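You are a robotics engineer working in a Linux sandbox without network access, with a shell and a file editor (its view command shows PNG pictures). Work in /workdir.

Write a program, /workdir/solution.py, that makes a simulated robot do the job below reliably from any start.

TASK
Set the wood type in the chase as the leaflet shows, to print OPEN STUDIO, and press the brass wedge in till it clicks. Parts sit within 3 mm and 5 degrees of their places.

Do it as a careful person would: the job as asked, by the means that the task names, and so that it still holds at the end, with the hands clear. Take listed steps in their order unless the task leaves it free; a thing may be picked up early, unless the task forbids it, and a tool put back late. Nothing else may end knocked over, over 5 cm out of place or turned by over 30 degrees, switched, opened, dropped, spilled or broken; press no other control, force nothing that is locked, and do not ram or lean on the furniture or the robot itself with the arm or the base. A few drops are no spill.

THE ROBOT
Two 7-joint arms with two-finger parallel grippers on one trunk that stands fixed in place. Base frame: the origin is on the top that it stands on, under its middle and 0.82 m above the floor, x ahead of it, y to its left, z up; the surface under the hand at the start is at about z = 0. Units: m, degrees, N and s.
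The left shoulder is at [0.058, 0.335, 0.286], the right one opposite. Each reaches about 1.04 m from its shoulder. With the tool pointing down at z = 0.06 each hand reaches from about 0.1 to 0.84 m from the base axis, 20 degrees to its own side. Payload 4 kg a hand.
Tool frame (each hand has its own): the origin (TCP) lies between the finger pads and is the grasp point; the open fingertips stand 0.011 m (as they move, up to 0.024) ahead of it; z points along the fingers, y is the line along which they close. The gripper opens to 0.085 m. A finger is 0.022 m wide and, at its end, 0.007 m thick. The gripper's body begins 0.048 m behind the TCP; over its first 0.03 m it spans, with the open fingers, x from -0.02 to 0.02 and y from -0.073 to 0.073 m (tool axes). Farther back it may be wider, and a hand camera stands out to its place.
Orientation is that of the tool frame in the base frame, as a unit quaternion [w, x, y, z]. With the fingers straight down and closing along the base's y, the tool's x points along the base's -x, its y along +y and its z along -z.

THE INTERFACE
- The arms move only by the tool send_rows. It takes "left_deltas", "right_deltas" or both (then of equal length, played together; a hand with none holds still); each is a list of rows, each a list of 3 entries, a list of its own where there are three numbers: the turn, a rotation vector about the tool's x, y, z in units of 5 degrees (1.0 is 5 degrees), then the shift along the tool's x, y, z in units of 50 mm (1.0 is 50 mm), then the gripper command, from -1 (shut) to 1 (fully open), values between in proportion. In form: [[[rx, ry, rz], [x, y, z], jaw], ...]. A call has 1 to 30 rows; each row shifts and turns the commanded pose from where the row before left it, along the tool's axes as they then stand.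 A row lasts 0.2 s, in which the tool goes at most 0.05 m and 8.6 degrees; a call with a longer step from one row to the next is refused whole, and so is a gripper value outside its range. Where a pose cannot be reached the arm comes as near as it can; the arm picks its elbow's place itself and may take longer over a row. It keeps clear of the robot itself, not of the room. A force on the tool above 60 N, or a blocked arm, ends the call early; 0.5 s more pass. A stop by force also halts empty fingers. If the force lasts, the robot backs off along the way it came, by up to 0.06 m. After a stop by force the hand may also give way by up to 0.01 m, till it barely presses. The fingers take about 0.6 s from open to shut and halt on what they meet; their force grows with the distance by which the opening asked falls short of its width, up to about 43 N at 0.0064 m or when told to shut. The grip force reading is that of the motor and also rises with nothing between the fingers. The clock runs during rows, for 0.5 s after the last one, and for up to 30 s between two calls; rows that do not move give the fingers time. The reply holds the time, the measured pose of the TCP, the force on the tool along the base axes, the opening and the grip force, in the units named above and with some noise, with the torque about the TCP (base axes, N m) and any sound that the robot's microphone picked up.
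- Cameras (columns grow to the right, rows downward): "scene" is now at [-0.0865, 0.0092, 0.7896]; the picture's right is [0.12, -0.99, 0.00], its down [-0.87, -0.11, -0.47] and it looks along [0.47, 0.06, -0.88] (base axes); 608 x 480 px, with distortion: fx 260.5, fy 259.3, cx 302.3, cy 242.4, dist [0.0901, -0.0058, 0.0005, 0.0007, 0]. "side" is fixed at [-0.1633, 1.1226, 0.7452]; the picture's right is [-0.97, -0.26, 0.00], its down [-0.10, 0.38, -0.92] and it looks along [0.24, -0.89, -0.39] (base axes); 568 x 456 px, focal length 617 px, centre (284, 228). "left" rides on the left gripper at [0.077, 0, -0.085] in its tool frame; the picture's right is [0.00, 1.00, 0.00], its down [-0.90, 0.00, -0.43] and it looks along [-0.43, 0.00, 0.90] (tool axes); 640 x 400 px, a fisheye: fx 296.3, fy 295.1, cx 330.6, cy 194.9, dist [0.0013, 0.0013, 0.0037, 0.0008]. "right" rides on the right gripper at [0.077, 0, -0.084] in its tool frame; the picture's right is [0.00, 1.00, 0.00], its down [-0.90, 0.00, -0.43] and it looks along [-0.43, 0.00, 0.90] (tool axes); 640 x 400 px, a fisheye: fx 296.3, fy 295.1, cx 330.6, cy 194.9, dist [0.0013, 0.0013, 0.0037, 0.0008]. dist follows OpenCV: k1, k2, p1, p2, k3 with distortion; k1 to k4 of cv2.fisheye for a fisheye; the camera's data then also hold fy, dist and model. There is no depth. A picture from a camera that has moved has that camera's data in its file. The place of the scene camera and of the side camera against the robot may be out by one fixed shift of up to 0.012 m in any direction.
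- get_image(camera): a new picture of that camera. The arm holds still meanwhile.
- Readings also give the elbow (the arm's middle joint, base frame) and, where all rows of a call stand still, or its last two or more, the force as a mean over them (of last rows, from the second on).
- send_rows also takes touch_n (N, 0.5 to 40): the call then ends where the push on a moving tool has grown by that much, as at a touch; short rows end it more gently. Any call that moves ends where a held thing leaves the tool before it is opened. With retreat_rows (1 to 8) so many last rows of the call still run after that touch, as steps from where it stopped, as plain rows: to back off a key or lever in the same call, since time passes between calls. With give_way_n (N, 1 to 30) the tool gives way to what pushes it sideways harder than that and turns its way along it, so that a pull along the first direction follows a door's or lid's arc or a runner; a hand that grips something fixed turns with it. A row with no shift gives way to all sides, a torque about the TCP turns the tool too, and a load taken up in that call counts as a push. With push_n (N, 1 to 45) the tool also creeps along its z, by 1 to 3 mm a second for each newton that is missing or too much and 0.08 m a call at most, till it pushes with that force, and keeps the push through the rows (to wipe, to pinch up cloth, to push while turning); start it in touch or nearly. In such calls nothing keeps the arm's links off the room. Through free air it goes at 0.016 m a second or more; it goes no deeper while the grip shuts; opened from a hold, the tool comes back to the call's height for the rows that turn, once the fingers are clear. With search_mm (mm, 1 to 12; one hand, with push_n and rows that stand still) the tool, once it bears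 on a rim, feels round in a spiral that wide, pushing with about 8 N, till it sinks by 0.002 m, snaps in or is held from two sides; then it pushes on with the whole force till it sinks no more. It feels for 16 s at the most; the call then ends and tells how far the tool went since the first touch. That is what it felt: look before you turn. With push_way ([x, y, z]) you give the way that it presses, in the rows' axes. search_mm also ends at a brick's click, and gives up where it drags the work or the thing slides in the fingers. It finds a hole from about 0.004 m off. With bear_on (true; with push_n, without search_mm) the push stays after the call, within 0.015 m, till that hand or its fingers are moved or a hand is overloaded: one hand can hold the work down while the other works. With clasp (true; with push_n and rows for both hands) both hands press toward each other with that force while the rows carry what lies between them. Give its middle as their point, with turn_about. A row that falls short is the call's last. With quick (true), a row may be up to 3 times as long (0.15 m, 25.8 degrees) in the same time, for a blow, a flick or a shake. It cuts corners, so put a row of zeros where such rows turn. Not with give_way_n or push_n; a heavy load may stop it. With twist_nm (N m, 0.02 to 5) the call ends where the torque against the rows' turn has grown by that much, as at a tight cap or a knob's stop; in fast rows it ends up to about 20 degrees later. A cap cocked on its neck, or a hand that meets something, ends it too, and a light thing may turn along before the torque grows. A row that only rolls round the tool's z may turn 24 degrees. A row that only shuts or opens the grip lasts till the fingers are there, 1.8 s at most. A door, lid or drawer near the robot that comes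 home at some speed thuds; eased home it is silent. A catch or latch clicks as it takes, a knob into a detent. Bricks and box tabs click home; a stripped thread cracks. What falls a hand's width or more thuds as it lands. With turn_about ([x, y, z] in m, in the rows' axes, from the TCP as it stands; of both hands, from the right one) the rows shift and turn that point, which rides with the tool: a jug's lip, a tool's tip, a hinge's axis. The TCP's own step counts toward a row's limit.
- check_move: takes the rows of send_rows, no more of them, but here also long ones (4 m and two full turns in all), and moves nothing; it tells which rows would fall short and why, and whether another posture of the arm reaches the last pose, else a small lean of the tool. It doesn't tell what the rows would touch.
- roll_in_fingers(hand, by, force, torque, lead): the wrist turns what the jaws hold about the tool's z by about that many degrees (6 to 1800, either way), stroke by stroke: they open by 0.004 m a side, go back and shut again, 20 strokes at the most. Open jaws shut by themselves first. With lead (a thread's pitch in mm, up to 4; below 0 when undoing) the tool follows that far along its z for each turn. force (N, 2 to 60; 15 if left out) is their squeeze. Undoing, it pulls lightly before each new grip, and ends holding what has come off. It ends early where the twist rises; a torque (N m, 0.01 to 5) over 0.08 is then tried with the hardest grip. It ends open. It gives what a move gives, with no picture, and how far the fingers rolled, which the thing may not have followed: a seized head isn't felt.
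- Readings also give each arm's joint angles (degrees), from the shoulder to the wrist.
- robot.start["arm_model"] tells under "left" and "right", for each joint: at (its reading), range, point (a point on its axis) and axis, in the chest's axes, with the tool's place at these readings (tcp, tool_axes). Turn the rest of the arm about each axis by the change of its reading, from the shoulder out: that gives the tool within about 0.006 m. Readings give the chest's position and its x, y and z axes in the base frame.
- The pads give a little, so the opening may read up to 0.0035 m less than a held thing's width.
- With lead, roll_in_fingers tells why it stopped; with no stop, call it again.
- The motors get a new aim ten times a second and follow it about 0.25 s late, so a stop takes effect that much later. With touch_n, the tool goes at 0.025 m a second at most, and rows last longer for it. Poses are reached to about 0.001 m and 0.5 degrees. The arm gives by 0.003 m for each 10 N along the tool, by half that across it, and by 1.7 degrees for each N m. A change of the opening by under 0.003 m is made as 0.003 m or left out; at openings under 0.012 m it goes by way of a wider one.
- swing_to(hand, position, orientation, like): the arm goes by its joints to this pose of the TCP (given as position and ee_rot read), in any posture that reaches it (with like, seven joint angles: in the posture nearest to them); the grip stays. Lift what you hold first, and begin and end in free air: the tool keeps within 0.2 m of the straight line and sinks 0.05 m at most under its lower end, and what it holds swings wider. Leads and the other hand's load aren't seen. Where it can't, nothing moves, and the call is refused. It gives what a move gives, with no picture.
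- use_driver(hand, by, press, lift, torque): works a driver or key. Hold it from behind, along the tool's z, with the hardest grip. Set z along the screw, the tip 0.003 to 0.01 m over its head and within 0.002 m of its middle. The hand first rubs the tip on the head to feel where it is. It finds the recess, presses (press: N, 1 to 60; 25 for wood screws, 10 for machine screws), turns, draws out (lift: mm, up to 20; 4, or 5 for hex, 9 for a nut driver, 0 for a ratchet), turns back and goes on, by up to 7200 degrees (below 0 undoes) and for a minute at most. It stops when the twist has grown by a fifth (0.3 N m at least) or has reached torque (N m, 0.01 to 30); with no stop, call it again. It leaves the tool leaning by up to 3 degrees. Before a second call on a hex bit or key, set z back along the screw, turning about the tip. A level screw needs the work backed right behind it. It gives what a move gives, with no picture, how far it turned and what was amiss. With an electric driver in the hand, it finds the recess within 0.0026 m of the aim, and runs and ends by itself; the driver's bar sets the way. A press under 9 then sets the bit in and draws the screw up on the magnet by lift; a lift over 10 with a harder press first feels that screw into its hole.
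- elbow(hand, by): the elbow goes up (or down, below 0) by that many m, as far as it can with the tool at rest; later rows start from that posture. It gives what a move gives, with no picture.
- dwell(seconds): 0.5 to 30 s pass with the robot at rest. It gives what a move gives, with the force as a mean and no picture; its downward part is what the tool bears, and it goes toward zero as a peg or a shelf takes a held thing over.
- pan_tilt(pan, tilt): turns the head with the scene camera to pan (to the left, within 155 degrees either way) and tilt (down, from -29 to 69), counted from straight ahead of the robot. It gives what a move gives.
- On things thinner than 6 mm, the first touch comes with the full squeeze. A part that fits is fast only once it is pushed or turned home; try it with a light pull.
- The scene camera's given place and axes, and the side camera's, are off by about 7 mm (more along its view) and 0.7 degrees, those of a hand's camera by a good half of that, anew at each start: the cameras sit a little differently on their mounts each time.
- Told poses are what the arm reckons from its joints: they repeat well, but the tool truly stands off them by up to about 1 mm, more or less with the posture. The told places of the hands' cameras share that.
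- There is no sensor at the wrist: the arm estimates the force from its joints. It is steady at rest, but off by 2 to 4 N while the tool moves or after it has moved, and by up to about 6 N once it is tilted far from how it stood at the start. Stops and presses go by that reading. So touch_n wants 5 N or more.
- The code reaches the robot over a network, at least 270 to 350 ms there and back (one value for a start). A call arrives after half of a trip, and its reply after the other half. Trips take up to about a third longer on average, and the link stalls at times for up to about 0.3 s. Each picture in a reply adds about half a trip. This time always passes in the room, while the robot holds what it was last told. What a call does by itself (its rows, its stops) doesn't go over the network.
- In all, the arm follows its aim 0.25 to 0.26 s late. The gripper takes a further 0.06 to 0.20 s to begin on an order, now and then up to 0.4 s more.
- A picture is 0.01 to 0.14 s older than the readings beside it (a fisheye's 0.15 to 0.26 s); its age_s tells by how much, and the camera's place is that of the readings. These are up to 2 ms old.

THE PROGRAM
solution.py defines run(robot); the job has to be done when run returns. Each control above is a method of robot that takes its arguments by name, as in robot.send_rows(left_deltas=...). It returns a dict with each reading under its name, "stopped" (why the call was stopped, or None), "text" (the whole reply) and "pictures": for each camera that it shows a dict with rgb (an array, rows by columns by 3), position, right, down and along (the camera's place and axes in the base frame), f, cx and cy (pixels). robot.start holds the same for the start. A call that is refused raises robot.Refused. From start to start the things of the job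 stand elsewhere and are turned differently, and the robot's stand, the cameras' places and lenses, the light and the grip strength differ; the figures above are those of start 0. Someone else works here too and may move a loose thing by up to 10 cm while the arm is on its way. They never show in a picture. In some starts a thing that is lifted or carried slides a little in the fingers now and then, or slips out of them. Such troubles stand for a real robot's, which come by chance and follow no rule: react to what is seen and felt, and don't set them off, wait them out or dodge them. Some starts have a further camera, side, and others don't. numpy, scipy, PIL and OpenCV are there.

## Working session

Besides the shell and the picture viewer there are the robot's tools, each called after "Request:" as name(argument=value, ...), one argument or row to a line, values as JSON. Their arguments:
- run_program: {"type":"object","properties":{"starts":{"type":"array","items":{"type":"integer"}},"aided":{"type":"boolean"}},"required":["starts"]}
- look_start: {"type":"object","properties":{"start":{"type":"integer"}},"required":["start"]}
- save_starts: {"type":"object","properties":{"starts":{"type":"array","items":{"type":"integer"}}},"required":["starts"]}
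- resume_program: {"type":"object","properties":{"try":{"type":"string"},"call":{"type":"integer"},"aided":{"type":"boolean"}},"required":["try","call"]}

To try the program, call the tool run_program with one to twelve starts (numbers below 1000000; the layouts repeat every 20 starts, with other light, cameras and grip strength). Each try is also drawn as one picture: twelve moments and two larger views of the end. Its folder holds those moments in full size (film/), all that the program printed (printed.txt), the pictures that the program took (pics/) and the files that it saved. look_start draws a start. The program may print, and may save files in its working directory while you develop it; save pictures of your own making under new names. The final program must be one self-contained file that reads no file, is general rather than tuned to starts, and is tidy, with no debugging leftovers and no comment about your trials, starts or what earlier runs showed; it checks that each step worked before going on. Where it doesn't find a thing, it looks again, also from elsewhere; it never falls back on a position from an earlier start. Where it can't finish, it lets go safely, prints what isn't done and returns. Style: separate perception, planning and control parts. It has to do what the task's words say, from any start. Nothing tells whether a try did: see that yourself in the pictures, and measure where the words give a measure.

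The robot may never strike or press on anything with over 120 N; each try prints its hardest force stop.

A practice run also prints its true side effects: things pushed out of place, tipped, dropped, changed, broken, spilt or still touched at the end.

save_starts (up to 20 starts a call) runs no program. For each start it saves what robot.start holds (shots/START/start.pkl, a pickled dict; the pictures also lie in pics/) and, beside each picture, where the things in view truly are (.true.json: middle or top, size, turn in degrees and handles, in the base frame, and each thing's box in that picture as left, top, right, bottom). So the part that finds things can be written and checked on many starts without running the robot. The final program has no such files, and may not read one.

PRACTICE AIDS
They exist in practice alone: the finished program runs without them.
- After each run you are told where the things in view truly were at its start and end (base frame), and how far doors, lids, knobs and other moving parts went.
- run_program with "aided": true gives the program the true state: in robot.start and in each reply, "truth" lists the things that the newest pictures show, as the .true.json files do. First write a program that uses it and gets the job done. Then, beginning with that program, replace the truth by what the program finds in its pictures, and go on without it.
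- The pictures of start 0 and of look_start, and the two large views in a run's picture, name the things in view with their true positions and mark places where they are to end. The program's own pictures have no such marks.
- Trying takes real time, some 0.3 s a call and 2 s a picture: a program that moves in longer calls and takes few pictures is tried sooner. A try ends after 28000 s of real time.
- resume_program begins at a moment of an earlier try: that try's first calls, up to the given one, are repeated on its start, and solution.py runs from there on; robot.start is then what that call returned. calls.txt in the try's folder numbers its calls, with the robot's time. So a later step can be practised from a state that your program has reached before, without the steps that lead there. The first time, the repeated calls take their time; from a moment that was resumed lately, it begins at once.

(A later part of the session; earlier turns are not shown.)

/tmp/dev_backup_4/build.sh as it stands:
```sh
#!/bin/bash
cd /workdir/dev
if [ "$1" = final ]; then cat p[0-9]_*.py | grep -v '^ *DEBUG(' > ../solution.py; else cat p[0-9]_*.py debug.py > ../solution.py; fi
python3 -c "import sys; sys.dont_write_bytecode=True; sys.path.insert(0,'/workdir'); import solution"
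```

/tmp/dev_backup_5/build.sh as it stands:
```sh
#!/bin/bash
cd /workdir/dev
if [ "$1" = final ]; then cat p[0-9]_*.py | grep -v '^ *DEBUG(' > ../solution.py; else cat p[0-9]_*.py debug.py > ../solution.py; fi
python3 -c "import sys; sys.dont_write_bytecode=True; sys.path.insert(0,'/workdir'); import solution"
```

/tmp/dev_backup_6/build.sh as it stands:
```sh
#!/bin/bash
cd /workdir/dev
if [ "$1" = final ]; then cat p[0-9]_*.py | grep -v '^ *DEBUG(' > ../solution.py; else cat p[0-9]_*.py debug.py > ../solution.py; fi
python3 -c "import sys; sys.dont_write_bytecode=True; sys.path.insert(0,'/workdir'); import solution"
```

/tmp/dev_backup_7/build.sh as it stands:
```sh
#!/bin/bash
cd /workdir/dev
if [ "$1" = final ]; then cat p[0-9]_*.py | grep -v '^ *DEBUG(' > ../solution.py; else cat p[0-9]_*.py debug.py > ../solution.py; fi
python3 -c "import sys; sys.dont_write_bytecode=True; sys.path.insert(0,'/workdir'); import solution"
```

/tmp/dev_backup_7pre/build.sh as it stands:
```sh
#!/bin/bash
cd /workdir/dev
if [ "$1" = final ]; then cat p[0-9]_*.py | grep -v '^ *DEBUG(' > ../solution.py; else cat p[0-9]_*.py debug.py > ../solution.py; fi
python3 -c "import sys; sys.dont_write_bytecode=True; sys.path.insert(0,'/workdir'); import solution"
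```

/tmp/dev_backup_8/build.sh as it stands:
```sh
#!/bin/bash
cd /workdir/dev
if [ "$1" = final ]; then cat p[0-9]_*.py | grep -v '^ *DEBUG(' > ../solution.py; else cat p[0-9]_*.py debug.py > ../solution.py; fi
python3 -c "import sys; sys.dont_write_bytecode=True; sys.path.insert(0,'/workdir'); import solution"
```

Request:
run_program(
  starts=[271,272,273,274,275,276,277,278,279,280],
)

```text
start 271: the program ran to its end; ended at 945 s after 565 calls; force stops 0; side effects: none; picture: runs/039_start271/film.png
truly, at the start (base frame, m): type chase middle [0.271, 0.0, 0.034], turned -90.0 degrees; letter o block middle [0.271, 0.22, 0.038], turned -90.0 degrees; letter p block middle [0.343, 0.35, 0.038], turned -90.0 degrees; letter e block middle [0.199, 0.155, 0.038], turned -90.0 degrees; letter n block middle [0.271, 0.285, 0.038], turned -90.0 degrees; letter s block middle [0.199, 0.35, 0.038], turned -90.0 degrees; letter t block middle [0.343, 0.155, 0.038], turned -90.0 degrees; letter u block middle [0.343, 0.285, 0.038], turned -90.0 degrees; letter d block middle [0.199, 0.285, 0.038], turned -90.0 degrees; letter i block middle [0.271, 0.155, 0.038], turned -90.0 degrees; letter o block middle [0.199, 0.22, 0.038], turned -90.0 degrees; end spacer middle [0.341, -0.175, 0.036], turned -90.0 degrees; spacing strip middle [0.266, -0.26, 0.036], turned -90.0 degrees; locking wedge middle [0.201, -0.26, 0.037], turned -90.0 degrees; type setting leaflet middle [0.488, -0.105, 0.143], turned -95.0 degrees; filbert brush middle [0.598, 0.253, 0.144], turned 126.0 degrees
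truly, at the end (base frame, m): type chase middle [0.271, 0.0, 0.034], turned -90.0 degrees; letter o block middle [0.31, -0.068, 0.042], turned -90.0 degrees; letter p block middle [0.31, -0.038, 0.042], turned -90.0 degrees; letter e block middle [0.31, -0.008, 0.042], turned -90.0 degrees; letter n block middle [0.31, 0.022, 0.042], turned -90.0 degrees; letter s block middle [0.254, -0.068, 0.042], turned -90.0 degrees; letter t block middle [0.254, -0.038, 0.042], turned -90.0 degrees; letter u block middle [0.254, -0.008, 0.042], turned -90.0 degrees; letter d block middle [0.254, 0.022, 0.042], turned -90.0 degrees; letter i block middle [0.254, 0.044, 0.042], turned -90.0 degrees; letter o block middle [0.254, 0.068, 0.042], turned -90.0 degrees; end spacer middle [0.31, 0.059, 0.04], turned -90.0 degrees; spacing strip middle [0.282, 0.0, 0.04], turned -90.0 degrees; locking wedge middle [0.222, 0.0, 0.042], turned -90.0 degrees; paint tube middle [0.188, 0.492, 0.011], turned 91.0 degrees; hair dryer power switch middle [0.434, -0.577, 0.065], turned to -0.0 degrees (shut 0.0, open 50.0)
truly, parts that move: hair dryer power switch turns from 0 (shut) to 50 (open) degrees: -0 at the start, -0 to -0 on the way, -0 at the end
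another try: the fingers missed O
moving O to a better place
another try: O slipped in the fingers
O has slipped out of the fingers
O is set
P is set
E is set
N is set
spacer is set
strip is set
S is set
T is set
U is set
D is set
I is set
O is set
another try: the left arm stopped on its way: stopped in row 5 (left hand): the held thing left the tool; the commanded pose is now the measured one
wedge has slipped out of the fingers
wedge lies tilted by 8 degrees
moving wedge to a better place
OPEN STUDIO is set and the wedge has clicked home

start 272: the program ran to its end; ended at 945 s after 607 calls; force stops 0; side effects: none; picture: runs/039_start272/film.png
truly, at the start (base frame, m): type chase middle [0.3, 0.088, 0.034], turned -87.0 degrees; letter o block middle [0.289, 0.308, 0.038], turned -87.0 degrees; letter p block middle [0.354, 0.441, 0.038], turned -87.0 degrees; letter e block middle [0.22, 0.239, 0.038], turned -87.0 degrees; letter n block middle [0.285, 0.373, 0.038], turned -87.0 degrees; letter s block middle [0.21, 0.434, 0.038], turned -87.0 degrees; letter t block middle [0.364, 0.247, 0.038], turned -87.0 degrees; letter u block middle [0.357, 0.377, 0.038], turned -87.0 degrees; letter d block middle [0.213, 0.369, 0.038], turned -87.0 degrees; letter i block middle [0.292, 0.243, 0.038], turned -87.0 degrees; letter o block middle [0.217, 0.304, 0.038], turned -87.0 degrees; end spacer middle [0.379, -0.083, 0.036], turned -87.0 degrees; spacing strip middle [0.308, -0.172, 0.036], turned -87.0 degrees; locking wedge middle [0.243, -0.175, 0.037], turned -87.0 degrees; type setting leaflet middle [0.53, -0.08, 0.143], turned -93.0 degrees; type board middle [0.3, 0.088, 0.013], turned -87.0 degrees
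truly, at the end (base frame, m): type chase middle [0.3, 0.088, 0.034], turned -87.0 degrees; letter o block middle [0.342, 0.022, 0.042], turned -87.0 degrees; letter p block middle [0.341, 0.052, 0.042], turned -87.0 degrees; letter e block middle [0.339, 0.083, 0.042], turned -87.0 degrees; letter n block middle [0.338, 0.113, 0.042], turned -87.0 degrees; letter s block middle [0.286, 0.019, 0.042], turned -87.0 degrees; letter t block middle [0.284, 0.049, 0.042], turned -87.0 degrees; letter u block middle [0.282, 0.081, 0.042], turned -87.0 degrees; letter d block middle [0.213, 0.369, 0.038], turned -87.0 degrees; letter i block middle [0.292, 0.243, 0.038], turned -87.0 degrees; letter o block middle [0.217, 0.304, 0.038], turned -87.0 degrees; end spacer middle [0.336, 0.151, 0.04], turned -87.0 degrees; spacing strip middle [0.311, 0.089, 0.04], turned -87.0 degrees; locking wedge middle [0.243, -0.175, 0.037], turned -87.0 degrees; paint tube middle [0.238, 0.592, 0.011], turned 91.0 degrees; tube cap middle [0.238, 0.521, 0.021], turned 91.0 degrees
truly, parts that move: hair dryer power switch turns from 0 (shut) to 50 (open) degrees: -0 at the start, -0 to -0 on the way, -0 at the end
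O is set
P is set
E is set
moving N to a better place
N is set
spacer is set
strip is set
moving S to a better place
S is set
T is set
not done, because U would not go into its place; still to be set: U, D, I, O, wedge

start 273: the program ran to its end; ended at 778 s after 459 calls; force stops 0; side effects: none; picture: runs/039_start273/film.png
truly, at the start (base frame, m): type chase middle [0.306, 0.026, 0.034], turned -90.0 degrees; letter o block middle [0.304, 0.246, 0.038], turned -90.0 degrees; letter p block middle [0.375, 0.377, 0.038], turned -90.0 degrees; letter e block middle [0.233, 0.181, 0.038], turned -90.0 degrees; letter n block middle [0.304, 0.311, 0.038], turned -90.0 degrees; letter s block middle [0.231, 0.376, 0.038], turned -90.0 degrees; letter t block middle [0.377, 0.182, 0.038], turned -90.0 degrees; letter u block middle [0.376, 0.312, 0.038], turned -90.0 degrees; letter d block middle [0.232, 0.311, 0.038], turned -90.0 degrees; letter i block middle [0.305, 0.181, 0.038], turned -90.0 degrees; letter o block middle [0.232, 0.246, 0.038], turned -90.0 degrees; end spacer middle [0.377, -0.148, 0.036], turned -90.0 degrees; spacing strip middle [0.302, -0.234, 0.036], turned -90.0 degrees; locking wedge middle [0.237, -0.234, 0.037], turned -90.0 degrees; filbert brush middle [0.648, 0.303, 0.144], turned 126.0 degrees; type setting leaflet middle [0.541, -0.061, 0.143], turned -87.0 degrees
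truly, at the end (base frame, m): type chase middle [0.306, 0.026, 0.034], turned -90.0 degrees; letter o block middle [0.345, -0.042, 0.042], turned -90.0 degrees; letter p block middle [0.345, -0.012, 0.042], turned -90.0 degrees; letter e block middle [0.345, 0.018, 0.042], turned -90.0 degrees; letter n block middle [0.344, 0.048, 0.042], turned -90.0 degrees; letter s block middle [0.288, -0.042, 0.042], turned -90.0 degrees; letter t block middle [0.288, -0.012, 0.042], turned -90.0 degrees; letter u block middle [0.288, 0.018, 0.042], turned -90.0 degrees; letter d block middle [0.288, 0.048, 0.042], turned -90.0 degrees; letter i block middle [0.287, 0.07, 0.042], turned -90.0 degrees; letter o block middle [0.288, 0.093, 0.042], turned -90.0 degrees; end spacer middle [0.344, 0.087, 0.04], turned -90.0 degrees; spacing strip middle [0.316, 0.026, 0.04], turned -90.0 degrees; locking wedge middle [0.257, 0.026, 0.042], turned -90.0 degrees; paint tube middle [0.238, 0.542, 0.011], turned 91.0 degrees; paint tube middle [0.286, 0.542, 0.011], turned 91.0 degrees
O is set
P is set
E is set
N is set
spacer is set
strip is set
moving S to a better place
another try: the right arm stopped on its way: stopped in row 12 (right hand): the held thing left the tool; the commanded pose is now the measured one
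S has slipped out of the fingers
S is set
T is set
U is set
D is set
another try: I is not where it was
strip is set
I is set
O is set
OPEN STUDIO is set and the wedge has clicked home

start 274: the program ran to its end; ended at 686 s after 419 calls; force stops 0; side effects: none; picture: runs/039_start274/film.png
truly, at the start (base frame, m): type chase middle [0.305, 0.043, 0.034], turned -89.0 degrees; letter o block middle [0.303, 0.263, 0.038], turned -89.0 degrees; letter p block middle [0.374, 0.394, 0.038], turned -89.0 degrees; letter e block middle [0.232, 0.198, 0.038], turned -89.0 degrees; letter n block middle [0.302, 0.328, 0.038], turned -89.0 degrees; letter s block middle [0.23, 0.393, 0.038], turned -89.0 degrees; letter t block middle [0.376, 0.199, 0.038], turned -89.0 degrees; letter u block middle [0.374, 0.329, 0.038], turned -89.0 degrees; letter d block middle [0.23, 0.328, 0.038], turned -89.0 degrees; letter i block middle [0.304, 0.198, 0.038], turned -89.0 degrees; letter o block middle [0.231, 0.263, 0.038], turned -89.0 degrees; end spacer middle [0.377, -0.131, 0.036], turned -89.0 degrees; spacing strip middle [0.303, -0.217, 0.036], turned -89.0 degrees; locking wedge middle [0.238, -0.217, 0.037], turned -89.0 degrees; type setting leaflet middle [0.543, -0.072, 0.143], turned -93.0 degrees; filbert brush middle [0.648, 0.303, 0.144], turned 126.0 degrees
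truly, at the end (base frame, m): type chase middle [0.305, 0.043, 0.034], turned -89.0 degrees; letter o block middle [0.345, -0.024, 0.042], turned -89.0 degrees; letter p block middle [0.345, 0.006, 0.042], turned -89.0 degrees; letter e block middle [0.344, 0.036, 0.042], turned -89.0 degrees; letter n block middle [0.344, 0.066, 0.042], turned -89.0 degrees; letter s block middle [0.289, -0.025, 0.042], turned -89.0 degrees; letter t block middle [0.289, 0.005, 0.042], turned -89.0 degrees; letter u block middle [0.288, 0.035, 0.042], turned -89.0 degrees; letter d block middle [0.288, 0.065, 0.042], turned -89.0 degrees; letter i block middle [0.288, 0.087, 0.042], turned -89.0 degrees; letter o block middle [0.288, 0.11, 0.042], turned -89.0 degrees; end spacer middle [0.344, 0.103, 0.04], turned -89.0 degrees; spacing strip middle [0.316, 0.043, 0.04], turned -89.0 degrees; locking wedge middle [0.257, 0.043, 0.042], turned -89.0 degrees; paint tube middle [0.238, 0.542, 0.011], turned 91.0 degrees; paint tube middle [0.286, 0.542, 0.011], turned 91.0 degrees
truly, parts that move: hair dryer power switch turns from 0 (shut) to 50 (open) degrees: -0 at the start, -0 to -0 on the way, -0 at the end
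O is set
P is set
E is set
N is set
spacer is set
strip is set
moving S to a better place
S is set
T is set
U is set
D is set
I is set
O is set
OPEN STUDIO is set and the wedge has clicked home

start 275: the program ran to its end; ended at 730 s after 457 calls; force stops 0; side effects: none; picture: runs/039_start275/film.png
truly, at the start (base frame, m): type chase middle [0.271, 0.0, 0.034], turned -90.0 degrees; letter o block middle [0.271, 0.22, 0.038], turned -90.0 degrees; letter p block middle [0.343, 0.35, 0.038], turned -90.0 degrees; letter e block middle [0.199, 0.155, 0.038], turned -90.0 degrees; letter n block middle [0.271, 0.285, 0.038], turned -90.0 degrees; letter s block middle [0.199, 0.35, 0.038], turned -90.0 degrees; letter t block middle [0.343, 0.155, 0.038], turned -90.0 degrees; letter u block middle [0.343, 0.285, 0.038], turned -90.0 degrees; letter d block middle [0.199, 0.285, 0.038], turned -90.0 degrees; letter i block middle [0.271, 0.155, 0.038], turned -90.0 degrees; letter o block middle [0.199, 0.22, 0.038], turned -90.0 degrees; end spacer middle [0.341, -0.175, 0.036], turned -90.0 degrees; spacing strip middle [0.266, -0.26, 0.036], turned -90.0 degrees; locking wedge middle [0.201, -0.26, 0.037], turned -90.0 degrees; filbert brush middle [0.598, 0.253, 0.144], turned 126.0 degrees; medium bottle pump middle [0.61, 0.385, 0.163], slid to -0.0 (shut 0.0, open 0.014)
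truly, at the end (base frame, m): type chase middle [0.271, 0.0, 0.034], turned -90.0 degrees; letter o block middle [0.31, -0.068, 0.042], turned -90.0 degrees; letter p block middle [0.31, -0.038, 0.042], turned -90.0 degrees; letter e block middle [0.31, -0.008, 0.042], turned -90.0 degrees; letter n block middle [0.31, 0.022, 0.042], turned -90.0 degrees; letter s block middle [0.254, -0.068, 0.042], turned -90.0 degrees; letter t block middle [0.254, -0.038, 0.042], turned -90.0 degrees; letter u block middle [0.254, -0.008, 0.042], turned -90.0 degrees; letter d block middle [0.254, 0.022, 0.042], turned -90.0 degrees; letter i block middle [0.254, 0.044, 0.042], turned -90.0 degrees; letter o block middle [0.254, 0.068, 0.042], turned -90.0 degrees; end spacer middle [0.31, 0.059, 0.04], turned -90.0 degrees; spacing strip middle [0.282, 0.0, 0.04], turned -90.0 degrees; locking wedge middle [0.223, 0.0, 0.042], turned -90.0 degrees; hair dryer power switch middle [0.434, -0.577, 0.065], turned to -0.0 degrees (shut 0.0, open 50.0); paint tube middle [0.188, 0.492, 0.011], turned 91.0 degrees
truly, parts that move: medium bottle pump slides from 0 (shut) to 14 (open) mm: -0 at the start, -0 to -0 on the way, -0 at the end; hair dryer power switch turns from 0 (shut) to 50 (open) degrees: -0 at the start, -0 to -0 on the way, -0 at the end
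O is set
P is set
E is set
N is set
spacer is set
strip is set
S is set
T is set
U is set
D is set
I is set
O is set
OPEN STUDIO is set and the wedge has clicked home

start 276: the program ran to its end; ended at 1058 s after 656 calls; force stops 0; side effects: none; picture: runs/039_start276/film.png
truly, at the start (base frame, m): type chase middle [0.296, 0.1, 0.034], turned -89.0 degrees; letter o block middle [0.291, 0.32, 0.038], turned -89.0 degrees; letter p block middle [0.359, 0.452, 0.038], turned -89.0 degrees; letter e block middle [0.22, 0.253, 0.038], turned -89.0 degrees; letter n block middle [0.289, 0.385, 0.038], turned -89.0 degrees; letter s block middle [0.215, 0.448, 0.038], turned -89.0 degrees; letter t block middle [0.364, 0.257, 0.038], turned -89.0 degrees; letter u block middle [0.361, 0.387, 0.038], turned -89.0 degrees; letter d block middle [0.217, 0.383, 0.038], turned -89.0 degrees; letter i block middle [0.292, 0.255, 0.038], turned -89.0 degrees; letter o block middle [0.219, 0.318, 0.038], turned -89.0 degrees; end spacer middle [0.371, -0.073, 0.036], turned -89.0 degrees; spacing strip middle [0.298, -0.16, 0.036], turned -89.0 degrees; locking wedge middle [0.233, -0.161, 0.037], turned -89.0 degrees; type setting leaflet middle [0.532, -0.059, 0.143], turned -94.0 degrees; type board middle [0.296, 0.1, 0.013], turned -89.0 degrees
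truly, at the end (base frame, m): type chase middle [0.296, 0.1, 0.034], turned -88.0 degrees; letter o block middle [0.337, 0.033, 0.042], turned -88.0 degrees; letter p block middle [0.336, 0.063, 0.042], turned -88.0 degrees; letter e block middle [0.335, 0.093, 0.042], turned -89.0 degrees; letter n block middle [0.334, 0.123, 0.042], turned -89.0 degrees; letter s block middle [0.28, 0.032, 0.042], turned -89.0 degrees; letter t block middle [0.279, 0.062, 0.042], turned -89.0 degrees; letter u block middle [0.279, 0.092, 0.042], turned -89.0 degrees; letter d block middle [0.278, 0.122, 0.042], turned -89.0 degrees; letter i block middle [0.278, 0.144, 0.042], turned -89.0 degrees; letter o block middle [0.277, 0.166, 0.042], turned -89.0 degrees; end spacer middle [0.334, 0.161, 0.04], turned -89.0 degrees; spacing strip middle [0.307, 0.1, 0.04], turned -89.0 degrees; locking wedge middle [0.248, 0.099, 0.042], turned -89.0 degrees; paint tube middle [0.238, 0.592, 0.011], turned 91.0 degrees; tube cap middle [0.238, 0.521, 0.021], turned 91.0 degrees
truly, parts that move: hair dryer power switch turns from 0 (shut) to 50 (open) degrees: -0 at the start, -0 to -0 on the way, -0 at the end
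O is set
another try: the left arm stopped on its way: stopped in row 12 (left hand): the held thing left the tool; the commanded pose is now the measured one
P has slipped out of the fingers
P lies tilted by 90 degrees
moving P to a better place
another try: the left arm stopped on its way: stopped in row 4 (left hand): the held thing left the tool; the commanded pose is now the measured one
P has slipped out of the fingers
P is set
E is set
moving N to a better place
N is set
spacer is set
strip is set
moving S to a better place
S is set
T is set
U is set
moving D to a better place
D is set
I is set
O is set
OPEN STUDIO is set and the wedge has clicked home

start 277: the program ran to its end; ended at 361 s after 240 calls; force stops 0; side effects: none; picture: runs/039_start277/film.png
truly, at the start (base frame, m): type chase middle [0.31, -0.013, 0.034], turned -91.0 degrees; letter o block middle [0.313, 0.207, 0.038], turned -91.0 degrees; letter p block middle [0.387, 0.337, 0.038], turned -91.0 degrees; letter e block middle [0.24, 0.143, 0.038], turned -91.0 degrees; letter n block middle [0.314, 0.272, 0.038], turned -91.0 degrees; letter s block middle [0.243, 0.338, 0.038], turned -91.0 degrees; letter t block middle [0.384, 0.142, 0.038], turned -91.0 degrees; letter u block middle [0.386, 0.272, 0.038], turned -91.0 degrees; letter d block middle [0.242, 0.273, 0.038], turned -91.0 degrees; letter i block middle [0.312, 0.142, 0.038], turned -91.0 degrees; letter o block middle [0.241, 0.208, 0.038], turned -91.0 degrees; end spacer middle [0.378, -0.188, 0.036], turned -91.0 degrees; spacing strip middle [0.302, -0.272, 0.036], turned -91.0 degrees; locking wedge middle [0.237, -0.272, 0.037], turned -91.0 degrees; type setting leaflet middle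 [0.526, -0.149, 0.143], turned -90.0 degrees; filbert brush middle [0.648, 0.253, 0.144], turned 126.0 degrees
truly, at the end (base frame, m): type chase middle [0.31, -0.013, 0.034], turned -91.0 degrees; letter o block middle [0.347, -0.08, 0.042], turned -91.0 degrees; letter p block middle [0.387, 0.337, 0.038], turned -91.0 degrees; letter e block middle [0.24, 0.143, 0.038], turned -91.0 degrees; letter n block middle [0.314, 0.272, 0.038], turned -91.0 degrees; letter s block middle [0.243, 0.338, 0.038], turned -91.0 degrees; letter t block middle [0.384, 0.142, 0.038], turned -91.0 degrees; letter u block middle [0.386, 0.272, 0.038], turned -91.0 degrees; letter d block middle [0.242, 0.273, 0.038], turned -91.0 degrees; letter i block middle [0.312, 0.142, 0.038], turned -91.0 degrees; letter o block middle [0.241, 0.208, 0.038], turned -91.0 degrees; end spacer middle [0.378, -0.188, 0.036], turned -91.0 degrees; spacing strip middle [0.302, -0.272, 0.036], turned -91.0 degrees; locking wedge middle [0.237, -0.272, 0.037], turned -91.0 degrees; paint tube middle [0.238, 0.492, 0.011], turned 91.0 degrees; paint tube middle [0.286, 0.492, 0.011], turned 91.0 degrees
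not done, because O would not go into its place; still to be set: O, P, E, N, spacer, strip, S, T, U, D, I, O, wedge

start 278: the program ran to its end; ended at 697 s after 421 calls; force stops 0; side effects: none; picture: runs/039_start278/film.png
truly, at the start (base frame, m): type chase middle [0.293, 0.005, 0.034], turned -89.0 degrees; letter o block middle [0.289, 0.225, 0.038], turned -89.0 degrees; letter p block middle [0.358, 0.357, 0.038], turned -89.0 degrees; letter e block middle [0.218, 0.159, 0.038], turned -89.0 degrees; letter n block middle [0.288, 0.29, 0.038], turned -89.0 degrees; letter s block middle [0.214, 0.354, 0.038], turned -89.0 degrees; letter t block middle [0.362, 0.162, 0.038], turned -89.0 degrees; letter u block middle [0.36, 0.292, 0.038], turned -89.0 degrees; letter d block middle [0.216, 0.289, 0.038], turned -89.0 degrees; letter i block middle [0.29, 0.16, 0.038], turned -89.0 degrees; letter o block middle [0.217, 0.224, 0.038], turned -89.0 degrees; end spacer middle [0.367, -0.168, 0.036], turned -89.0 degrees; spacing strip middle [0.294, -0.255, 0.036], turned -89.0 degrees; locking wedge middle [0.229, -0.256, 0.037], turned -89.0 degrees; type setting leaflet middle [0.522, -0.149, 0.143], turned -88.0 degrees; filbert brush middle [0.648, 0.253, 0.144], turned 126.0 degrees
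truly, at the end (base frame, m): type chase middle [0.293, 0.005, 0.034], turned -89.0 degrees; letter o block middle [0.334, -0.062, 0.042], turned -89.0 degrees; letter p block middle [0.333, -0.032, 0.042], turned -89.0 degrees; letter e block middle [0.333, -0.002, 0.042], turned -89.0 degrees; letter n block middle [0.332, 0.029, 0.042], turned -89.0 degrees; letter s block middle [0.278, -0.063, 0.042], turned -89.0 degrees; letter t block middle [0.277, -0.033, 0.042], turned -89.0 degrees; letter u block middle [0.276, -0.003, 0.042], turned -89.0 degrees; letter d block middle [0.276, 0.027, 0.042], turned -89.0 degrees; letter i block middle [0.275, 0.049, 0.042], turned -89.0 degrees; letter o block middle [0.275, 0.072, 0.042], turned -89.0 degrees; end spacer middle [0.331, 0.066, 0.04], turned -89.0 degrees; spacing strip middle [0.304, 0.006, 0.04], turned -89.0 degrees; locking wedge middle [0.245, 0.004, 0.042], turned -89.0 degrees; paint tube middle [0.238, 0.492, 0.011], turned 91.0 degrees; sponge middle [0.273, -0.475, 0.018]
O is set
P is set
E is set
N is set
spacer is set
strip is set
S is set
T is set
U is set
D is set
I is set
O is set
OPEN STUDIO is set and the wedge has clicked home

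start 279: the program ran to its end; ended at 802 s after 468 calls; force stops 0; side effects: none; picture: runs/039_start279/film.png
truly, at the start (base frame, m): type chase middle [0.268, 0.043, 0.034], turned -90.0 degrees; letter o block middle [0.268, 0.263, 0.038], turned -90.0 degrees; letter p block middle [0.339, 0.393, 0.038], turned -90.0 degrees; letter e block middle [0.196, 0.198, 0.038], turned -90.0 degrees; letter n block middle [0.267, 0.328, 0.038], turned -90.0 degrees; letter s block middle [0.195, 0.393, 0.038], turned -90.0 degrees; letter t block middle [0.34, 0.198, 0.038], turned -90.0 degrees; letter u block middle [0.339, 0.328, 0.038], turned -90.0 degrees; letter d block middle [0.195, 0.328, 0.038], turned -90.0 degrees; letter i block middle [0.268, 0.198, 0.038], turned -90.0 degrees; letter o block middle [0.196, 0.263, 0.038], turned -90.0 degrees; end spacer middle [0.338, -0.132, 0.036], turned -90.0 degrees; spacing strip middle [0.263, -0.217, 0.036], turned -90.0 degrees; locking wedge middle [0.198, -0.217, 0.037], turned -90.0 degrees; type setting leaflet middle [0.477, -0.045, 0.143], turned -91.0 degrees; filbert brush middle [0.598, 0.303, 0.144], turned 126.0 degrees
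truly, at the end (base frame, m): type chase middle [0.268, 0.043, 0.034], turned -90.0 degrees; letter o block middle [0.307, -0.025, 0.042], turned -90.0 degrees; letter p block middle [0.307, 0.005, 0.042], turned -90.0 degrees; letter e block middle [0.307, 0.035, 0.042], turned -90.0 degrees; letter n block middle [0.307, 0.065, 0.042], turned -90.0 degrees; letter s block middle [0.251, -0.025, 0.042], turned -90.0 degrees; letter t block middle [0.251, 0.005, 0.042], turned -90.0 degrees; letter u block middle [0.251, 0.035, 0.042], turned -90.0 degrees; letter d block middle [0.251, 0.065, 0.042], turned -90.0 degrees; letter i block middle [0.251, 0.087, 0.042], turned -90.0 degrees; letter o block middle [0.251, 0.11, 0.042], turned -90.0 degrees; end spacer middle [0.307, 0.103, 0.04], turned -90.0 degrees; spacing strip middle [0.279, 0.043, 0.04], turned -90.0 degrees; locking wedge middle [0.219, 0.043, 0.042], turned -90.0 degrees; paint tube middle [0.188, 0.542, 0.011], turned 91.0 degrees; paint tube middle [0.236, 0.542, 0.011], turned 91.0 degrees
truly, parts that move: hair dryer power switch turns from 0 (shut) to 50 (open) degrees: -0 at the start, -0 to -0 on the way, -0 at the end
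O is set
P is set
E is set
N is set
spacer is set
strip is set
moving S to a better place
S is set
T is set
U is set
D is set
I is set
O is set
OPEN STUDIO is set and the wedge has clicked home

start 280: the program ran to its end; ended at 677 s after 418 calls; force stops 0; side effects: none; picture: runs/039_start280/film.png
truly, at the start (base frame, m): type chase middle [0.29, -0.013, 0.034], turned -92.0 degrees; letter o block middle [0.298, 0.207, 0.038], turned -92.0 degrees; letter p block middle [0.375, 0.334, 0.038], turned -92.0 degrees; letter e block middle [0.223, 0.145, 0.038], turned -92.0 degrees; letter n block middle [0.3, 0.272, 0.038], turned -92.0 degrees; letter s block middle [0.231, 0.34, 0.038], turned -92.0 degrees; letter t block middle [0.367, 0.139, 0.038], turned -92.0 degrees; letter u block middle [0.372, 0.269, 0.038], turned -92.0 degrees; letter d block middle [0.228, 0.275, 0.038], turned -92.0 degrees; letter i block middle [0.295, 0.142, 0.038], turned -92.0 degrees; letter o block middle [0.226, 0.21, 0.038], turned -92.0 degrees; end spacer middle [0.353, -0.19, 0.036], turned -92.0 degrees; spacing strip middle [0.275, -0.272, 0.036], turned -92.0 degrees; locking wedge middle [0.21, -0.27, 0.037], turned -92.0 degrees; type setting leaflet middle [0.52, -0.134, 0.143], turned -91.0 degrees; letter l block middle [0.37, 0.204, 0.038], turned -92.0 degrees
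truly, at the end (base frame, m): type chase middle [0.289, -0.013, 0.034], turned -92.0 degrees; letter o block middle [0.326, -0.082, 0.042], turned -92.0 degrees; letter p block middle [0.327, -0.052, 0.042], turned -92.0 degrees; letter e block middle [0.328, -0.022, 0.042], turned -92.0 degrees; letter n block middle [0.329, 0.008, 0.042], turned -92.0 degrees; letter s block middle [0.27, -0.08, 0.042], turned -92.0 degrees; letter t block middle [0.271, -0.05, 0.042], turned -92.0 degrees; letter u block middle [0.272, -0.02, 0.042], turned -92.0 degrees; letter d block middle [0.273, 0.01, 0.042], turned -92.0 degrees; letter i block middle [0.274, 0.032, 0.042], turned -92.0 degrees; letter o block middle [0.275, 0.055, 0.042], turned -92.0 degrees; end spacer middle [0.331, 0.046, 0.04], turned -92.0 degrees; spacing strip middle [0.3, -0.013, 0.04], turned -92.0 degrees; locking wedge middle [0.241, -0.011, 0.042], turned -92.0 degrees; paint tube middle [0.238, 0.492, 0.011], turned 91.0 degrees; paint tube middle [0.286, 0.492, 0.011], turned 91.0 degrees
O is set
P is set
E is set
N is set
spacer is set
strip is set
S is set
T is set
U is set
D is set
I is set
O is set
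OPEN STUDIO is set and the wedge has clicked home
```

```bash
cd /workdir/runs; ls 039_start277 039_start277/pics | head -80; tail -30 039_start277/calls.txt | cut -c1-220; cat ../dev/debug.py; grep -n 'DEBUG(' ../dev/p[0-9]_*.py | cut -c1-220
```

```text
039_start277:
calls.txt
film
film.png
pics
printed.txt
solution.py

039_start277/pics:
000_left.json
000_left.png
000_right.json
000_right.png
000_scene.json
000_scene.png
000_side.json
000_side.png
001_right.json
001_right.png
002_left.json
002_left.png
012_scene.json
012_scene.png
024_left.json
024_left.png
029_left.json
029_left.png
036_left.json
036_left.png
039_left.json
039_left.png
052_right.json
052_right.png
055_right.json
055_right.png
059_right.json
059_right.png
064_right.json
064_right.png
080_left.json
080_left.png
087_left.json
087_left.png
099_left.json
099_left.png
105_left.json
105_left.png
107_left.json
107_left.png
113_left.json
113_left.png
115_left.json
115_left.png
121_left.json
121_left.png
123_left.json
123_left.png
129_left.json
129_left.png
131_left.json
131_left.png
137_left.json
137_left.png
139_left.json
139_left.png
145_left.json
145_left.png
147_left.json
147_left.png
153_left.json
153_left.png
155_left.json
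155_left.png
161_left.json
161_left.png
163_left.json
163_left.png
168_left.json
168_left.png
171_left.json
211 317.4 s send_rows
212 317.8 s get_image
213 319.2 s send_rows
214 320.8 s send_rows
215 322.1 s send_rows
216 323.9 s send_rows
217 324.3 s get_image
218 326.5 s send_rows
219 326.9 s get_image
220 328.6 s send_rows
221 330.4 s send_rows
222 331.7 s send_rows
223 333.5 s send_rows
224 333.9 s get_image
225 336.1 s send_rows
226 336.4 s get_image
227 337.9 s send_rows
228 339.6 s send_rows
229 340.8 s send_rows
230 342.7 s send_rows
231 343.0 s get_image
232 347.7 s send_rows
233 349.4 s elbow
234 350.9 s send_rows
235 352.6 s elbow
236 353.9 s send_rows
237 355.7 s elbow
238 357.1 s send_rows
239 358.7 s elbow
240 360.5 s send_rows


def DEBUG(kind, *a):
    f = lambda T: f"[{T[0,3]*1e3:.1f} {T[1,3]*1e3:.1f} {T[2,3]*1e3:.1f}] yaw {heading(T)/DEG:.2f} tilt {tilt(T)/DEG:.1f}"
    g = lambda v: str(np.round(np.array(v) * [1e3, 1e3, 1e3, 57.3, 57.3, 57.3], 1).tolist())
    if kind == "move":
        arm, goal, opt = a
        r = arm.reading
        extra = {k: v for k, v in r.items() if not k.startswith(("left", "right", "chest", "head", "text", "clock", "pictures", "stopped", "truth"))}
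        e = (arm.tool[:3, 3] - goal[:3, 3]) * 1e3
        s = f"{r['clock']} {arm.hand[0]} {np.round(arm.tool[:3,3]*1e3,1).tolist()} e{np.round(e,1).tolist()} F{r[arm.hand+'_wrist_force']} w{arm.opening*1e3:.1f} {opt or ''} {str(r['stopped'] or '')[:110]} {extra or ''} J{[round(j) for j in r[arm.hand+'_joint angles']]} E{[round(j,2) for j in r[arm.hand+'_elbow']]}"
    elif kind == "check":
        s = f"{a[0]} {a[1][:200]}"
    elif kind == "chase":
        s = f"{f(a[0].pose)} s{a[1]:.2f}"
    elif kind == "hit":
        if a[1] < 0.3: return
        s = f"{a[0].shape.name} {f(a[0].pose)} s{a[1]:.2f} ncc{a[3] or 0:.2f} r{a[4]:.2f}"
    elif kind == "held":
        if a[4] and a[1] < 0.5: return
        s = f"{a[0].shape.name} {g(a[3])} s{a[1]:.2f} #{a[4]}"
    elif kind == "refit":
        s = f"{a[0].shape.name} {f(a[3])} s{a[1]:.2f}"
    elif kind == "mount":
        s = f"{a[0]} {g(step_between(np.eye(4), a[1]))} {f(a[2].pose)} s{a[3]:.2f}"
    elif kind == "inspect":
        s = f"{a[0].shape.name} {f(a[1])}"
    else:
        s = " ".join(str(x) for x in a)
    with open("debug.txt", "a") as out:
        out.write(f"{kind} {s}\n")


import builtins
def print(*a):
    builtins.print(*a)
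    DEBUG("##", *a)
../dev/p3_world.py:78:        DEBUG("chase", fitted, support, view)
../dev/p3_world.py:93:                DEBUG("refit", fitted, support, view, self.in_chase(fitted.pose))
../dev/p3_world.py:152:            DEBUG("hit", fitted, support, view, score, rating)
../dev/p3_world.py:235:        DEBUG("held", *fits[-1], view, step_between(gripped, fits[-1][0].pose), len(fits) - 1)
../dev/p4_fallen.py:126:    DEBUG("box", len(views), np.round(centres[best] * 1e3, 1), np.round(scores[flat].max(), 2), np.round(scores[~flat].max(), 2))
../dev/p4_fallen.py:143:            DEBUG("relief", [(round(tilt(b.pose) / DEG), round(sum(relief_shows(v, b, world.bodies()) for v in views))) for b in ways_up])
../dev/p6_arm.py:80:                DEBUG("uneasy", self.hand)
../dev/p6_arm.py:96:        DEBUG("check", self.hand, reply["text"])
../dev/p6_arm.py:121:        DEBUG("move", self, poses[-1], options)
../dev/p6_arm.py:144:            DEBUG("move", self, self.aim, f"elbow {rise:.3f}")
../dev/p6_arm.py:155:        DEBUG("move", self, goal, "swing")
../dev/p7_job.py:100:                DEBUG("mount", hand, mount, chase, support)
../dev/p7_job.py:189:        DEBUG("inspect", part, self.world.in_chase(part.pose))
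../dev/p7_job.py:285:            DEBUG("plan", hand, awkwardness(hand, part.pose @ grasp.tool), np.round(np.arcsin((part.pose @ grasp.tool)[2, :2]) / DEG), np.round(np.arcsin((goal @ grasp.tool)[2, :2]) / DEG), round(til
```

```bash
cd /workdir/dev; ./build.sh; wc -l ../solution.py
```

```text
2228 ../solution.py
```

Request:
run_program(
  starts=[272,277],
)

```text
start 272: the program ran to its end; ended at 997 s after 618 calls; force stops 0; side effects: none; picture: runs/040_start272/film.png
truly, at the start (base frame, m): type chase middle [0.3, 0.088, 0.034], turned -87.0 degrees; letter o block middle [0.289, 0.308, 0.038], turned -87.0 degrees; letter p block middle [0.354, 0.441, 0.038], turned -87.0 degrees; letter e block middle [0.22, 0.239, 0.038], turned -87.0 degrees; letter n block middle [0.285, 0.373, 0.038], turned -87.0 degrees; letter s block middle [0.21, 0.434, 0.038], turned -87.0 degrees; letter t block middle [0.364, 0.247, 0.038], turned -87.0 degrees; letter u block middle [0.357, 0.377, 0.038], turned -87.0 degrees; letter d block middle [0.213, 0.369, 0.038], turned -87.0 degrees; letter i block middle [0.292, 0.243, 0.038], turned -87.0 degrees; letter o block middle [0.217, 0.304, 0.038], turned -87.0 degrees; end spacer middle [0.379, -0.083, 0.036], turned -87.0 degrees; spacing strip middle [0.308, -0.172, 0.036], turned -87.0 degrees; locking wedge middle [0.243, -0.175, 0.037], turned -87.0 degrees; type setting leaflet middle [0.53, -0.08, 0.143], turned -93.0 degrees; type board middle [0.3, 0.088, 0.013], turned -87.0 degrees
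truly, at the end (base frame, m): type chase middle [0.3, 0.088, 0.034], turned -87.0 degrees; letter o block middle [0.342, 0.022, 0.042], turned -87.0 degrees; letter p block middle [0.341, 0.052, 0.042], turned -87.0 degrees; letter e block middle [0.339, 0.082, 0.042], turned -87.0 degrees; letter n block middle [0.338, 0.112, 0.042], turned -87.0 degrees; letter s block middle [0.286, 0.019, 0.042], turned -87.0 degrees; letter t block middle [0.284, 0.049, 0.042], turned -87.0 degrees; letter u block middle [0.282, 0.079, 0.042], turned -87.0 degrees; letter d block middle [0.281, 0.109, 0.042], turned -87.0 degrees; letter i block middle [0.28, 0.131, 0.042], turned -87.0 degrees; letter o block middle [0.279, 0.154, 0.042], turned -87.0 degrees; end spacer middle [0.335, 0.15, 0.04], turned -87.0 degrees; spacing strip middle [0.311, 0.088, 0.04], turned -87.0 degrees; locking wedge middle [0.251, 0.085, 0.042], turned -87.0 degrees; paint tube middle [0.238, 0.592, 0.011], turned 91.0 degrees; tube cap middle [0.238, 0.521, 0.021], turned 91.0 degrees
truly, parts that move: hair dryer power switch turns from 0 (shut) to 50 (open) degrees: -0 at the start, -0 to -0 on the way, -0 at the end
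O is set
P is set
E is set
moving N to a better place
N is set
spacer is set
strip is set
moving S to a better place
S is set
T is set
U is set
moving D to a better place
D is set
I is set
O is set
OPEN STUDIO is set and the wedge has clicked home

start 277: the program ran to its end; ended at 714 s after 495 calls; force stops 0; side effects: none; picture: runs/040_start277/film.png
truly, at the start (base frame, m): type chase middle [0.31, -0.013, 0.034], turned -91.0 degrees; letter o block middle [0.313, 0.207, 0.038], turned -91.0 degrees; letter p block middle [0.387, 0.337, 0.038], turned -91.0 degrees; letter e block middle [0.24, 0.143, 0.038], turned -91.0 degrees; letter n block middle [0.314, 0.272, 0.038], turned -91.0 degrees; letter s block middle [0.243, 0.338, 0.038], turned -91.0 degrees; letter t block middle [0.384, 0.142, 0.038], turned -91.0 degrees; letter u block middle [0.386, 0.272, 0.038], turned -91.0 degrees; letter d block middle [0.242, 0.273, 0.038], turned -91.0 degrees; letter i block middle [0.312, 0.142, 0.038], turned -91.0 degrees; letter o block middle [0.241, 0.208, 0.038], turned -91.0 degrees; end spacer middle [0.378, -0.188, 0.036], turned -91.0 degrees; spacing strip middle [0.302, -0.272, 0.036], turned -91.0 degrees; locking wedge middle [0.237, -0.272, 0.037], turned -91.0 degrees; type setting leaflet middle [0.526, -0.149, 0.143], turned -90.0 degrees; filbert brush middle [0.648, 0.253, 0.144], turned 126.0 degrees
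truly, at the end (base frame, m): type chase middle [0.31, -0.013, 0.034], turned -91.0 degrees; letter o block middle [0.347, -0.081, 0.042], turned -91.0 degrees; letter p block middle [0.348, -0.051, 0.042], turned -91.0 degrees; letter e block middle [0.348, -0.02, 0.042], turned -91.0 degrees; letter n block middle [0.314, 0.272, 0.038], turned -91.0 degrees; letter s block middle [0.243, 0.338, 0.038], turned -91.0 degrees; letter t block middle [0.384, 0.142, 0.038], turned -91.0 degrees; letter u block middle [0.386, 0.272, 0.038], turned -91.0 degrees; letter d block middle [0.242, 0.273, 0.038], turned -91.0 degrees; letter i block middle [0.312, 0.142, 0.038], turned -91.0 degrees; letter o block middle [0.241, 0.208, 0.038], turned -91.0 degrees; end spacer middle [0.378, -0.188, 0.036], turned -91.0 degrees; spacing strip middle [0.302, -0.272, 0.036], turned -91.0 degrees; locking wedge middle [0.237, -0.272, 0.037], turned -91.0 degrees; paint tube middle [0.238, 0.492, 0.011], turned 91.0 degrees; sponge middle [0.273, -0.475, 0.018]
O is set
P is set
not done, because E would not go into its place; still to be set: E, N, spacer, strip, S, T, U, D, I, O, wedge
```

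```bash
cd /workdir/runs; grep '^mount\|^inspect\|^##' 040_start277/debug.txt | cut -c1-160 | head -70; echo; grep '^mount\|^inspect\|^##' 040_start272/debug.txt | cut -c1-160 | head -90
```

```text
mount left [3.0, 1.0, 3.7, 0.1, 0.1, 0.0] [309.1 -12.2 26.0] yaw -90.63 tilt 0.0 s0.95
mount right [-1.0, -1.9, -2.8, 0.2, 0.0, 0.0] [310.5 -12.2 26.0] yaw -90.43 tilt 0.0 s0.97
inspect O [67.6 21.5 0.2] yaw 0.44 tilt 0.0
inspect O [67.5 37.5 0.3] yaw 0.30 tilt 0.0
inspect O [67.3 37.5 0.3] yaw 0.03 tilt 0.0
inspect O [66.8 37.5 0.2] yaw 0.23 tilt 0.0
inspect O [66.8 37.6 0.2] yaw 0.19 tilt 0.0
inspect O [66.7 37.5 0.1] yaw 0.19 tilt 0.0
inspect O [67.0 37.5 0.3] yaw 0.03 tilt 0.0
inspect O [66.8 37.5 0.1] yaw 0.35 tilt 0.0
inspect O [66.7 37.5 0.0] yaw 0.06 tilt 0.0
inspect O [66.8 37.5 0.2] yaw 0.18 tilt 0.0
inspect O [66.8 37.4 -0.0] yaw 0.27 tilt 0.0
inspect O [66.6 37.5 -0.1] yaw 0.31 tilt 0.0
inspect O [66.7 37.4 -0.1] yaw 0.17 tilt 0.0
inspect O [67.0 37.4 0.3] yaw 0.21 tilt 0.0
inspect O [67.2 37.5 0.3] yaw 0.12 tilt 0.0
inspect O [66.7 38.0 0.1] yaw 0.33 tilt 0.0
inspect O [66.9 37.9 0.4] yaw 0.04 tilt 0.0
inspect O [66.8 38.0 0.2] yaw 0.18 tilt 0.0
inspect O [66.8 38.0 0.1] yaw 0.03 tilt 0.0
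inspect O [66.8 38.0 0.2] yaw 0.20 tilt 0.0
## O is set
inspect P [36.8 22.9 0.0] yaw 0.08 tilt 0.0
inspect P [37.2 37.0 0.1] yaw 0.02 tilt 0.0
inspect P [37.2 37.0 -0.1] yaw -0.12 tilt 0.0
inspect P [37.1 37.5 -0.0] yaw 0.16 tilt 0.0
inspect P [37.1 37.5 0.0] yaw 0.07 tilt 0.0
inspect P [37.2 37.5 0.1] yaw 0.13 tilt 0.0
inspect P [37.2 37.5 0.0] yaw 0.00 tilt 0.0
inspect P [37.2 37.5 -0.0] yaw 0.06 tilt 0.0
inspect P [37.1 37.5 0.1] yaw 0.05 tilt 0.0
inspect P [37.0 37.8 -0.0] yaw 0.21 tilt 0.0
inspect P [37.1 37.8 0.2] yaw 0.15 tilt 0.0
inspect P [37.0 37.7 -0.1] yaw 0.12 tilt 0.0
inspect P [37.1 37.8 -0.1] yaw -0.04 tilt 0.0
inspect P [37.0 37.8 -0.0] yaw 0.22 tilt 0.0
inspect P [37.1 37.7 -0.2] yaw 0.12 tilt 0.0
inspect P [37.1 37.7 -0.0] yaw 0.07 tilt 0.0
inspect P [37.0 37.8 -0.0] yaw 0.09 tilt 0.0
inspect P [37.1 37.7 0.0] yaw 0.13 tilt 0.0
inspect P [37.3 37.8 0.0] yaw -0.00 tilt 0.0
inspect P [37.0 37.7 -0.1] yaw 0.10 tilt 0.0
inspect P [37.0 37.8 -0.1] yaw 0.18 tilt 0.0
inspect P [37.1 37.8 -0.0] yaw 0.09 tilt 0.0
inspect P [37.0 37.8 0.1] yaw 0.18 tilt 0.1
inspect P [37.1 37.8 -0.0] yaw 0.20 tilt 0.0
inspect P [37.1 37.8 0.1] yaw 0.15 tilt 0.0
inspect P [37.0 37.8 -0.1] yaw 0.14 tilt 0.0
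inspect P [37.3 37.7 0.2] yaw 0.21 tilt 0.0
inspect P [37.1 37.8 -0.0] yaw 0.13 tilt 0.0
inspect P [37.0 37.8 -0.0] yaw 0.23 tilt 0.0
inspect P [37.1 37.8 0.1] yaw 0.28 tilt 0.0
inspect P [37.1 37.8 0.1] yaw 0.03 tilt 0.0
inspect P [37.1 37.7 -0.0] yaw 0.06 tilt 0.0
inspect P [37.3 37.7 0.2] yaw 0.23 tilt 0.0
inspect P [37.1 37.8 0.0] yaw 0.20 tilt 0.0
inspect P [36.9 37.8 -0.1] yaw 0.14 tilt 0.0
inspect P [37.1 37.8 -0.1] yaw 0.09 tilt 0.0
inspect P [37.2 37.8 0.2] yaw 0.17 tilt 0.1
inspect P [37.0 37.8 -0.1] yaw 0.20 tilt 0.0
inspect P [37.0 37.7 -0.2] yaw 0.02 tilt 0.0
inspect P [37.0 38.0 0.0] yaw 0.36 tilt 0.0
inspect P [37.3 37.9 0.1] yaw 0.16 tilt 0.0
inspect P [37.0 38.0 0.1] yaw 0.30 tilt 0.1
## P is set
inspect E [7.0 22.2 0.1] yaw -0.31 tilt 0.1
inspect E [7.0 37.5 -0.2] yaw 0.15 tilt 0.0
inspect E [6.9 37.5 -0.2] yaw 0.11 tilt 0.0
inspect E [7.1 37.8 0.0] yaw -0.09 tilt 0.0

mount left [-1.6, 0.2, 2.1, -0.3, 0.2, 0.1] [299.2 88.7 26.0] yaw -87.14 tilt 0.0 s0.94
mount right [-0.2, -1.9, -0.7, 0.1, -0.5, -0.2] [299.5 89.0 26.0] yaw -86.96 tilt 0.0 s0.95
inspect O [66.9 22.9 0.1] yaw 0.60 tilt 0.1
inspect O [66.9 37.8 0.3] yaw 0.09 tilt 0.1
inspect O [66.7 37.9 0.6] yaw 0.13 tilt 0.1
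inspect O [66.8 37.9 0.3] yaw 0.32 tilt 0.1
inspect O [66.7 37.9 0.5] yaw 0.26 tilt 0.1
inspect O [66.9 38.4 0.2] yaw -0.20 tilt 0.0
## O is set
inspect P [37.5 20.7 0.1] yaw 0.20 tilt 0.0
inspect P [36.7 37.1 0.2] yaw 0.40 tilt 0.1
inspect P [36.9 37.1 0.3] yaw 0.47 tilt 0.1
inspect P [36.7 37.9 0.1] yaw 0.44 tilt 0.1
inspect P [36.8 37.9 0.2] yaw 0.45 tilt 0.1
inspect P [37.0 37.9 0.2] yaw 0.53 tilt 0.1
inspect P [36.7 37.8 0.2] yaw 0.57 tilt 0.1
inspect P [36.7 37.9 0.2] yaw 0.68 tilt 0.1
inspect P [36.8 37.9 0.2] yaw 0.47 tilt 0.1
inspect P [36.7 37.9 0.2] yaw 0.79 tilt 0.1
inspect P [36.8 37.9 0.3] yaw 0.68 tilt 0.1
inspect P [36.7 37.9 0.2] yaw 0.78 tilt 0.1
inspect P [36.8 37.9 0.0] yaw 0.67 tilt 0.1
inspect P [36.7 38.1 -0.0] yaw 0.44 tilt 0.1
## P is set
inspect E [7.2 22.9 -0.0] yaw 0.30 tilt 0.1
inspect E [7.1 38.2 0.4] yaw 0.54 tilt 0.0
## E is set
## moving N to a better place
inspect N [-22.7 23.0 -0.1] yaw 0.12 tilt 0.0
inspect N [-22.9 39.1 0.4] yaw 0.31 tilt 0.1
## N is set
inspect spacer [-60.7 20.9 -0.3] yaw -0.11 tilt 0.0
inspect spacer [-58.7 38.1 -0.0] yaw 0.02 tilt 0.0
## spacer is set
inspect strip [0.4 -5.8 -0.1] yaw -0.12 tilt 0.0
inspect strip [0.0 10.6 0.3] yaw 0.09 tilt 0.0
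## strip is set
## moving S to a better place
inspect S [67.0 -33.3 0.1] yaw -0.20 tilt 0.0
inspect S [67.1 -18.3 0.0] yaw 0.30 tilt 0.0
inspect S [67.1 -18.3 0.2] yaw 0.41 tilt 0.0
inspect S [67.0 -18.2 -0.1] yaw 0.17 tilt 0.0
inspect S [67.0 -18.1 -0.0] yaw 0.11 tilt 0.0
inspect S [67.1 -18.2 -0.0] yaw 0.14 tilt 0.0
inspect S [67.0 -18.2 -0.1] yaw 0.22 tilt 0.0
inspect S [67.0 -18.1 0.0] yaw 0.16 tilt 0.0
inspect S [67.1 -18.1 0.1] yaw 0.11 tilt 0.0
inspect S [67.0 -18.2 -0.0] yaw 0.22 tilt 0.0
inspect S [67.0 -18.1 0.1] yaw 0.23 tilt 0.0
inspect S [67.0 -18.2 -0.0] yaw 0.23 tilt 0.0
inspect S [67.0 -18.1 0.0] yaw 0.12 tilt 0.0
inspect S [67.1 -18.1 0.1] yaw 0.13 tilt 0.0
inspect S [67.1 -18.1 0.1] yaw 0.04 tilt 0.0
inspect S [67.1 -18.0 -0.0] yaw 0.08 tilt 0.0
inspect S [67.1 -18.1 0.0] yaw 0.10 tilt 0.0
inspect S [67.1 -18.1 0.1] yaw 0.08 tilt 0.0
inspect S [67.0 -18.1 -0.1] yaw 0.25 tilt 0.0
inspect S [67.0 -18.1 -0.1] yaw 0.18 tilt 0.0
inspect S [67.0 -18.1 -0.0] yaw 0.12 tilt 0.0
inspect S [66.9 -17.8 -0.1] yaw -0.06 tilt 0.0
## S is set
inspect T [37.8 -32.9 -0.0] yaw -0.02 tilt 0.1
inspect T [36.5 -18.0 -0.2] yaw 0.14 tilt 0.1
## T is set
inspect U [6.9 -34.1 0.2] yaw -0.04 tilt 0.0
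inspect U [6.9 -17.9 0.0] yaw 0.20 tilt 0.0
## U is set
## moving D to a better place
inspect D [-22.2 -34.4 -0.1] yaw 0.15 tilt 0.0
inspect D [-22.9 -17.8 0.2] yaw -0.09 tilt 0.1
## D is set
inspect I [-45.0 -34.4 -0.2] yaw 0.21 tilt 0.0
inspect I [-45.1 -18.3 -0.2] yaw 0.36 tilt 0.0
inspect I [-45.2 -18.2 -0.2] yaw 0.39 tilt 0.0
inspect I [-45.0 -18.2 -0.0] yaw 0.27 tilt 0.0
inspect I [-45.2 -18.1 -0.2] yaw 0.34 tilt 0.0
inspect I [-45.2 -18.0 -0.2] yaw 0.22 tilt 0.0
## I is set
inspect O [-67.1 -33.7 0.2] yaw 0.03 tilt 0.0
inspect O [-67.4 -17.5 0.2] yaw 0.03 tilt 0.0
## O is set
## OPEN STUDIO is set and the wedge has clicked home
```

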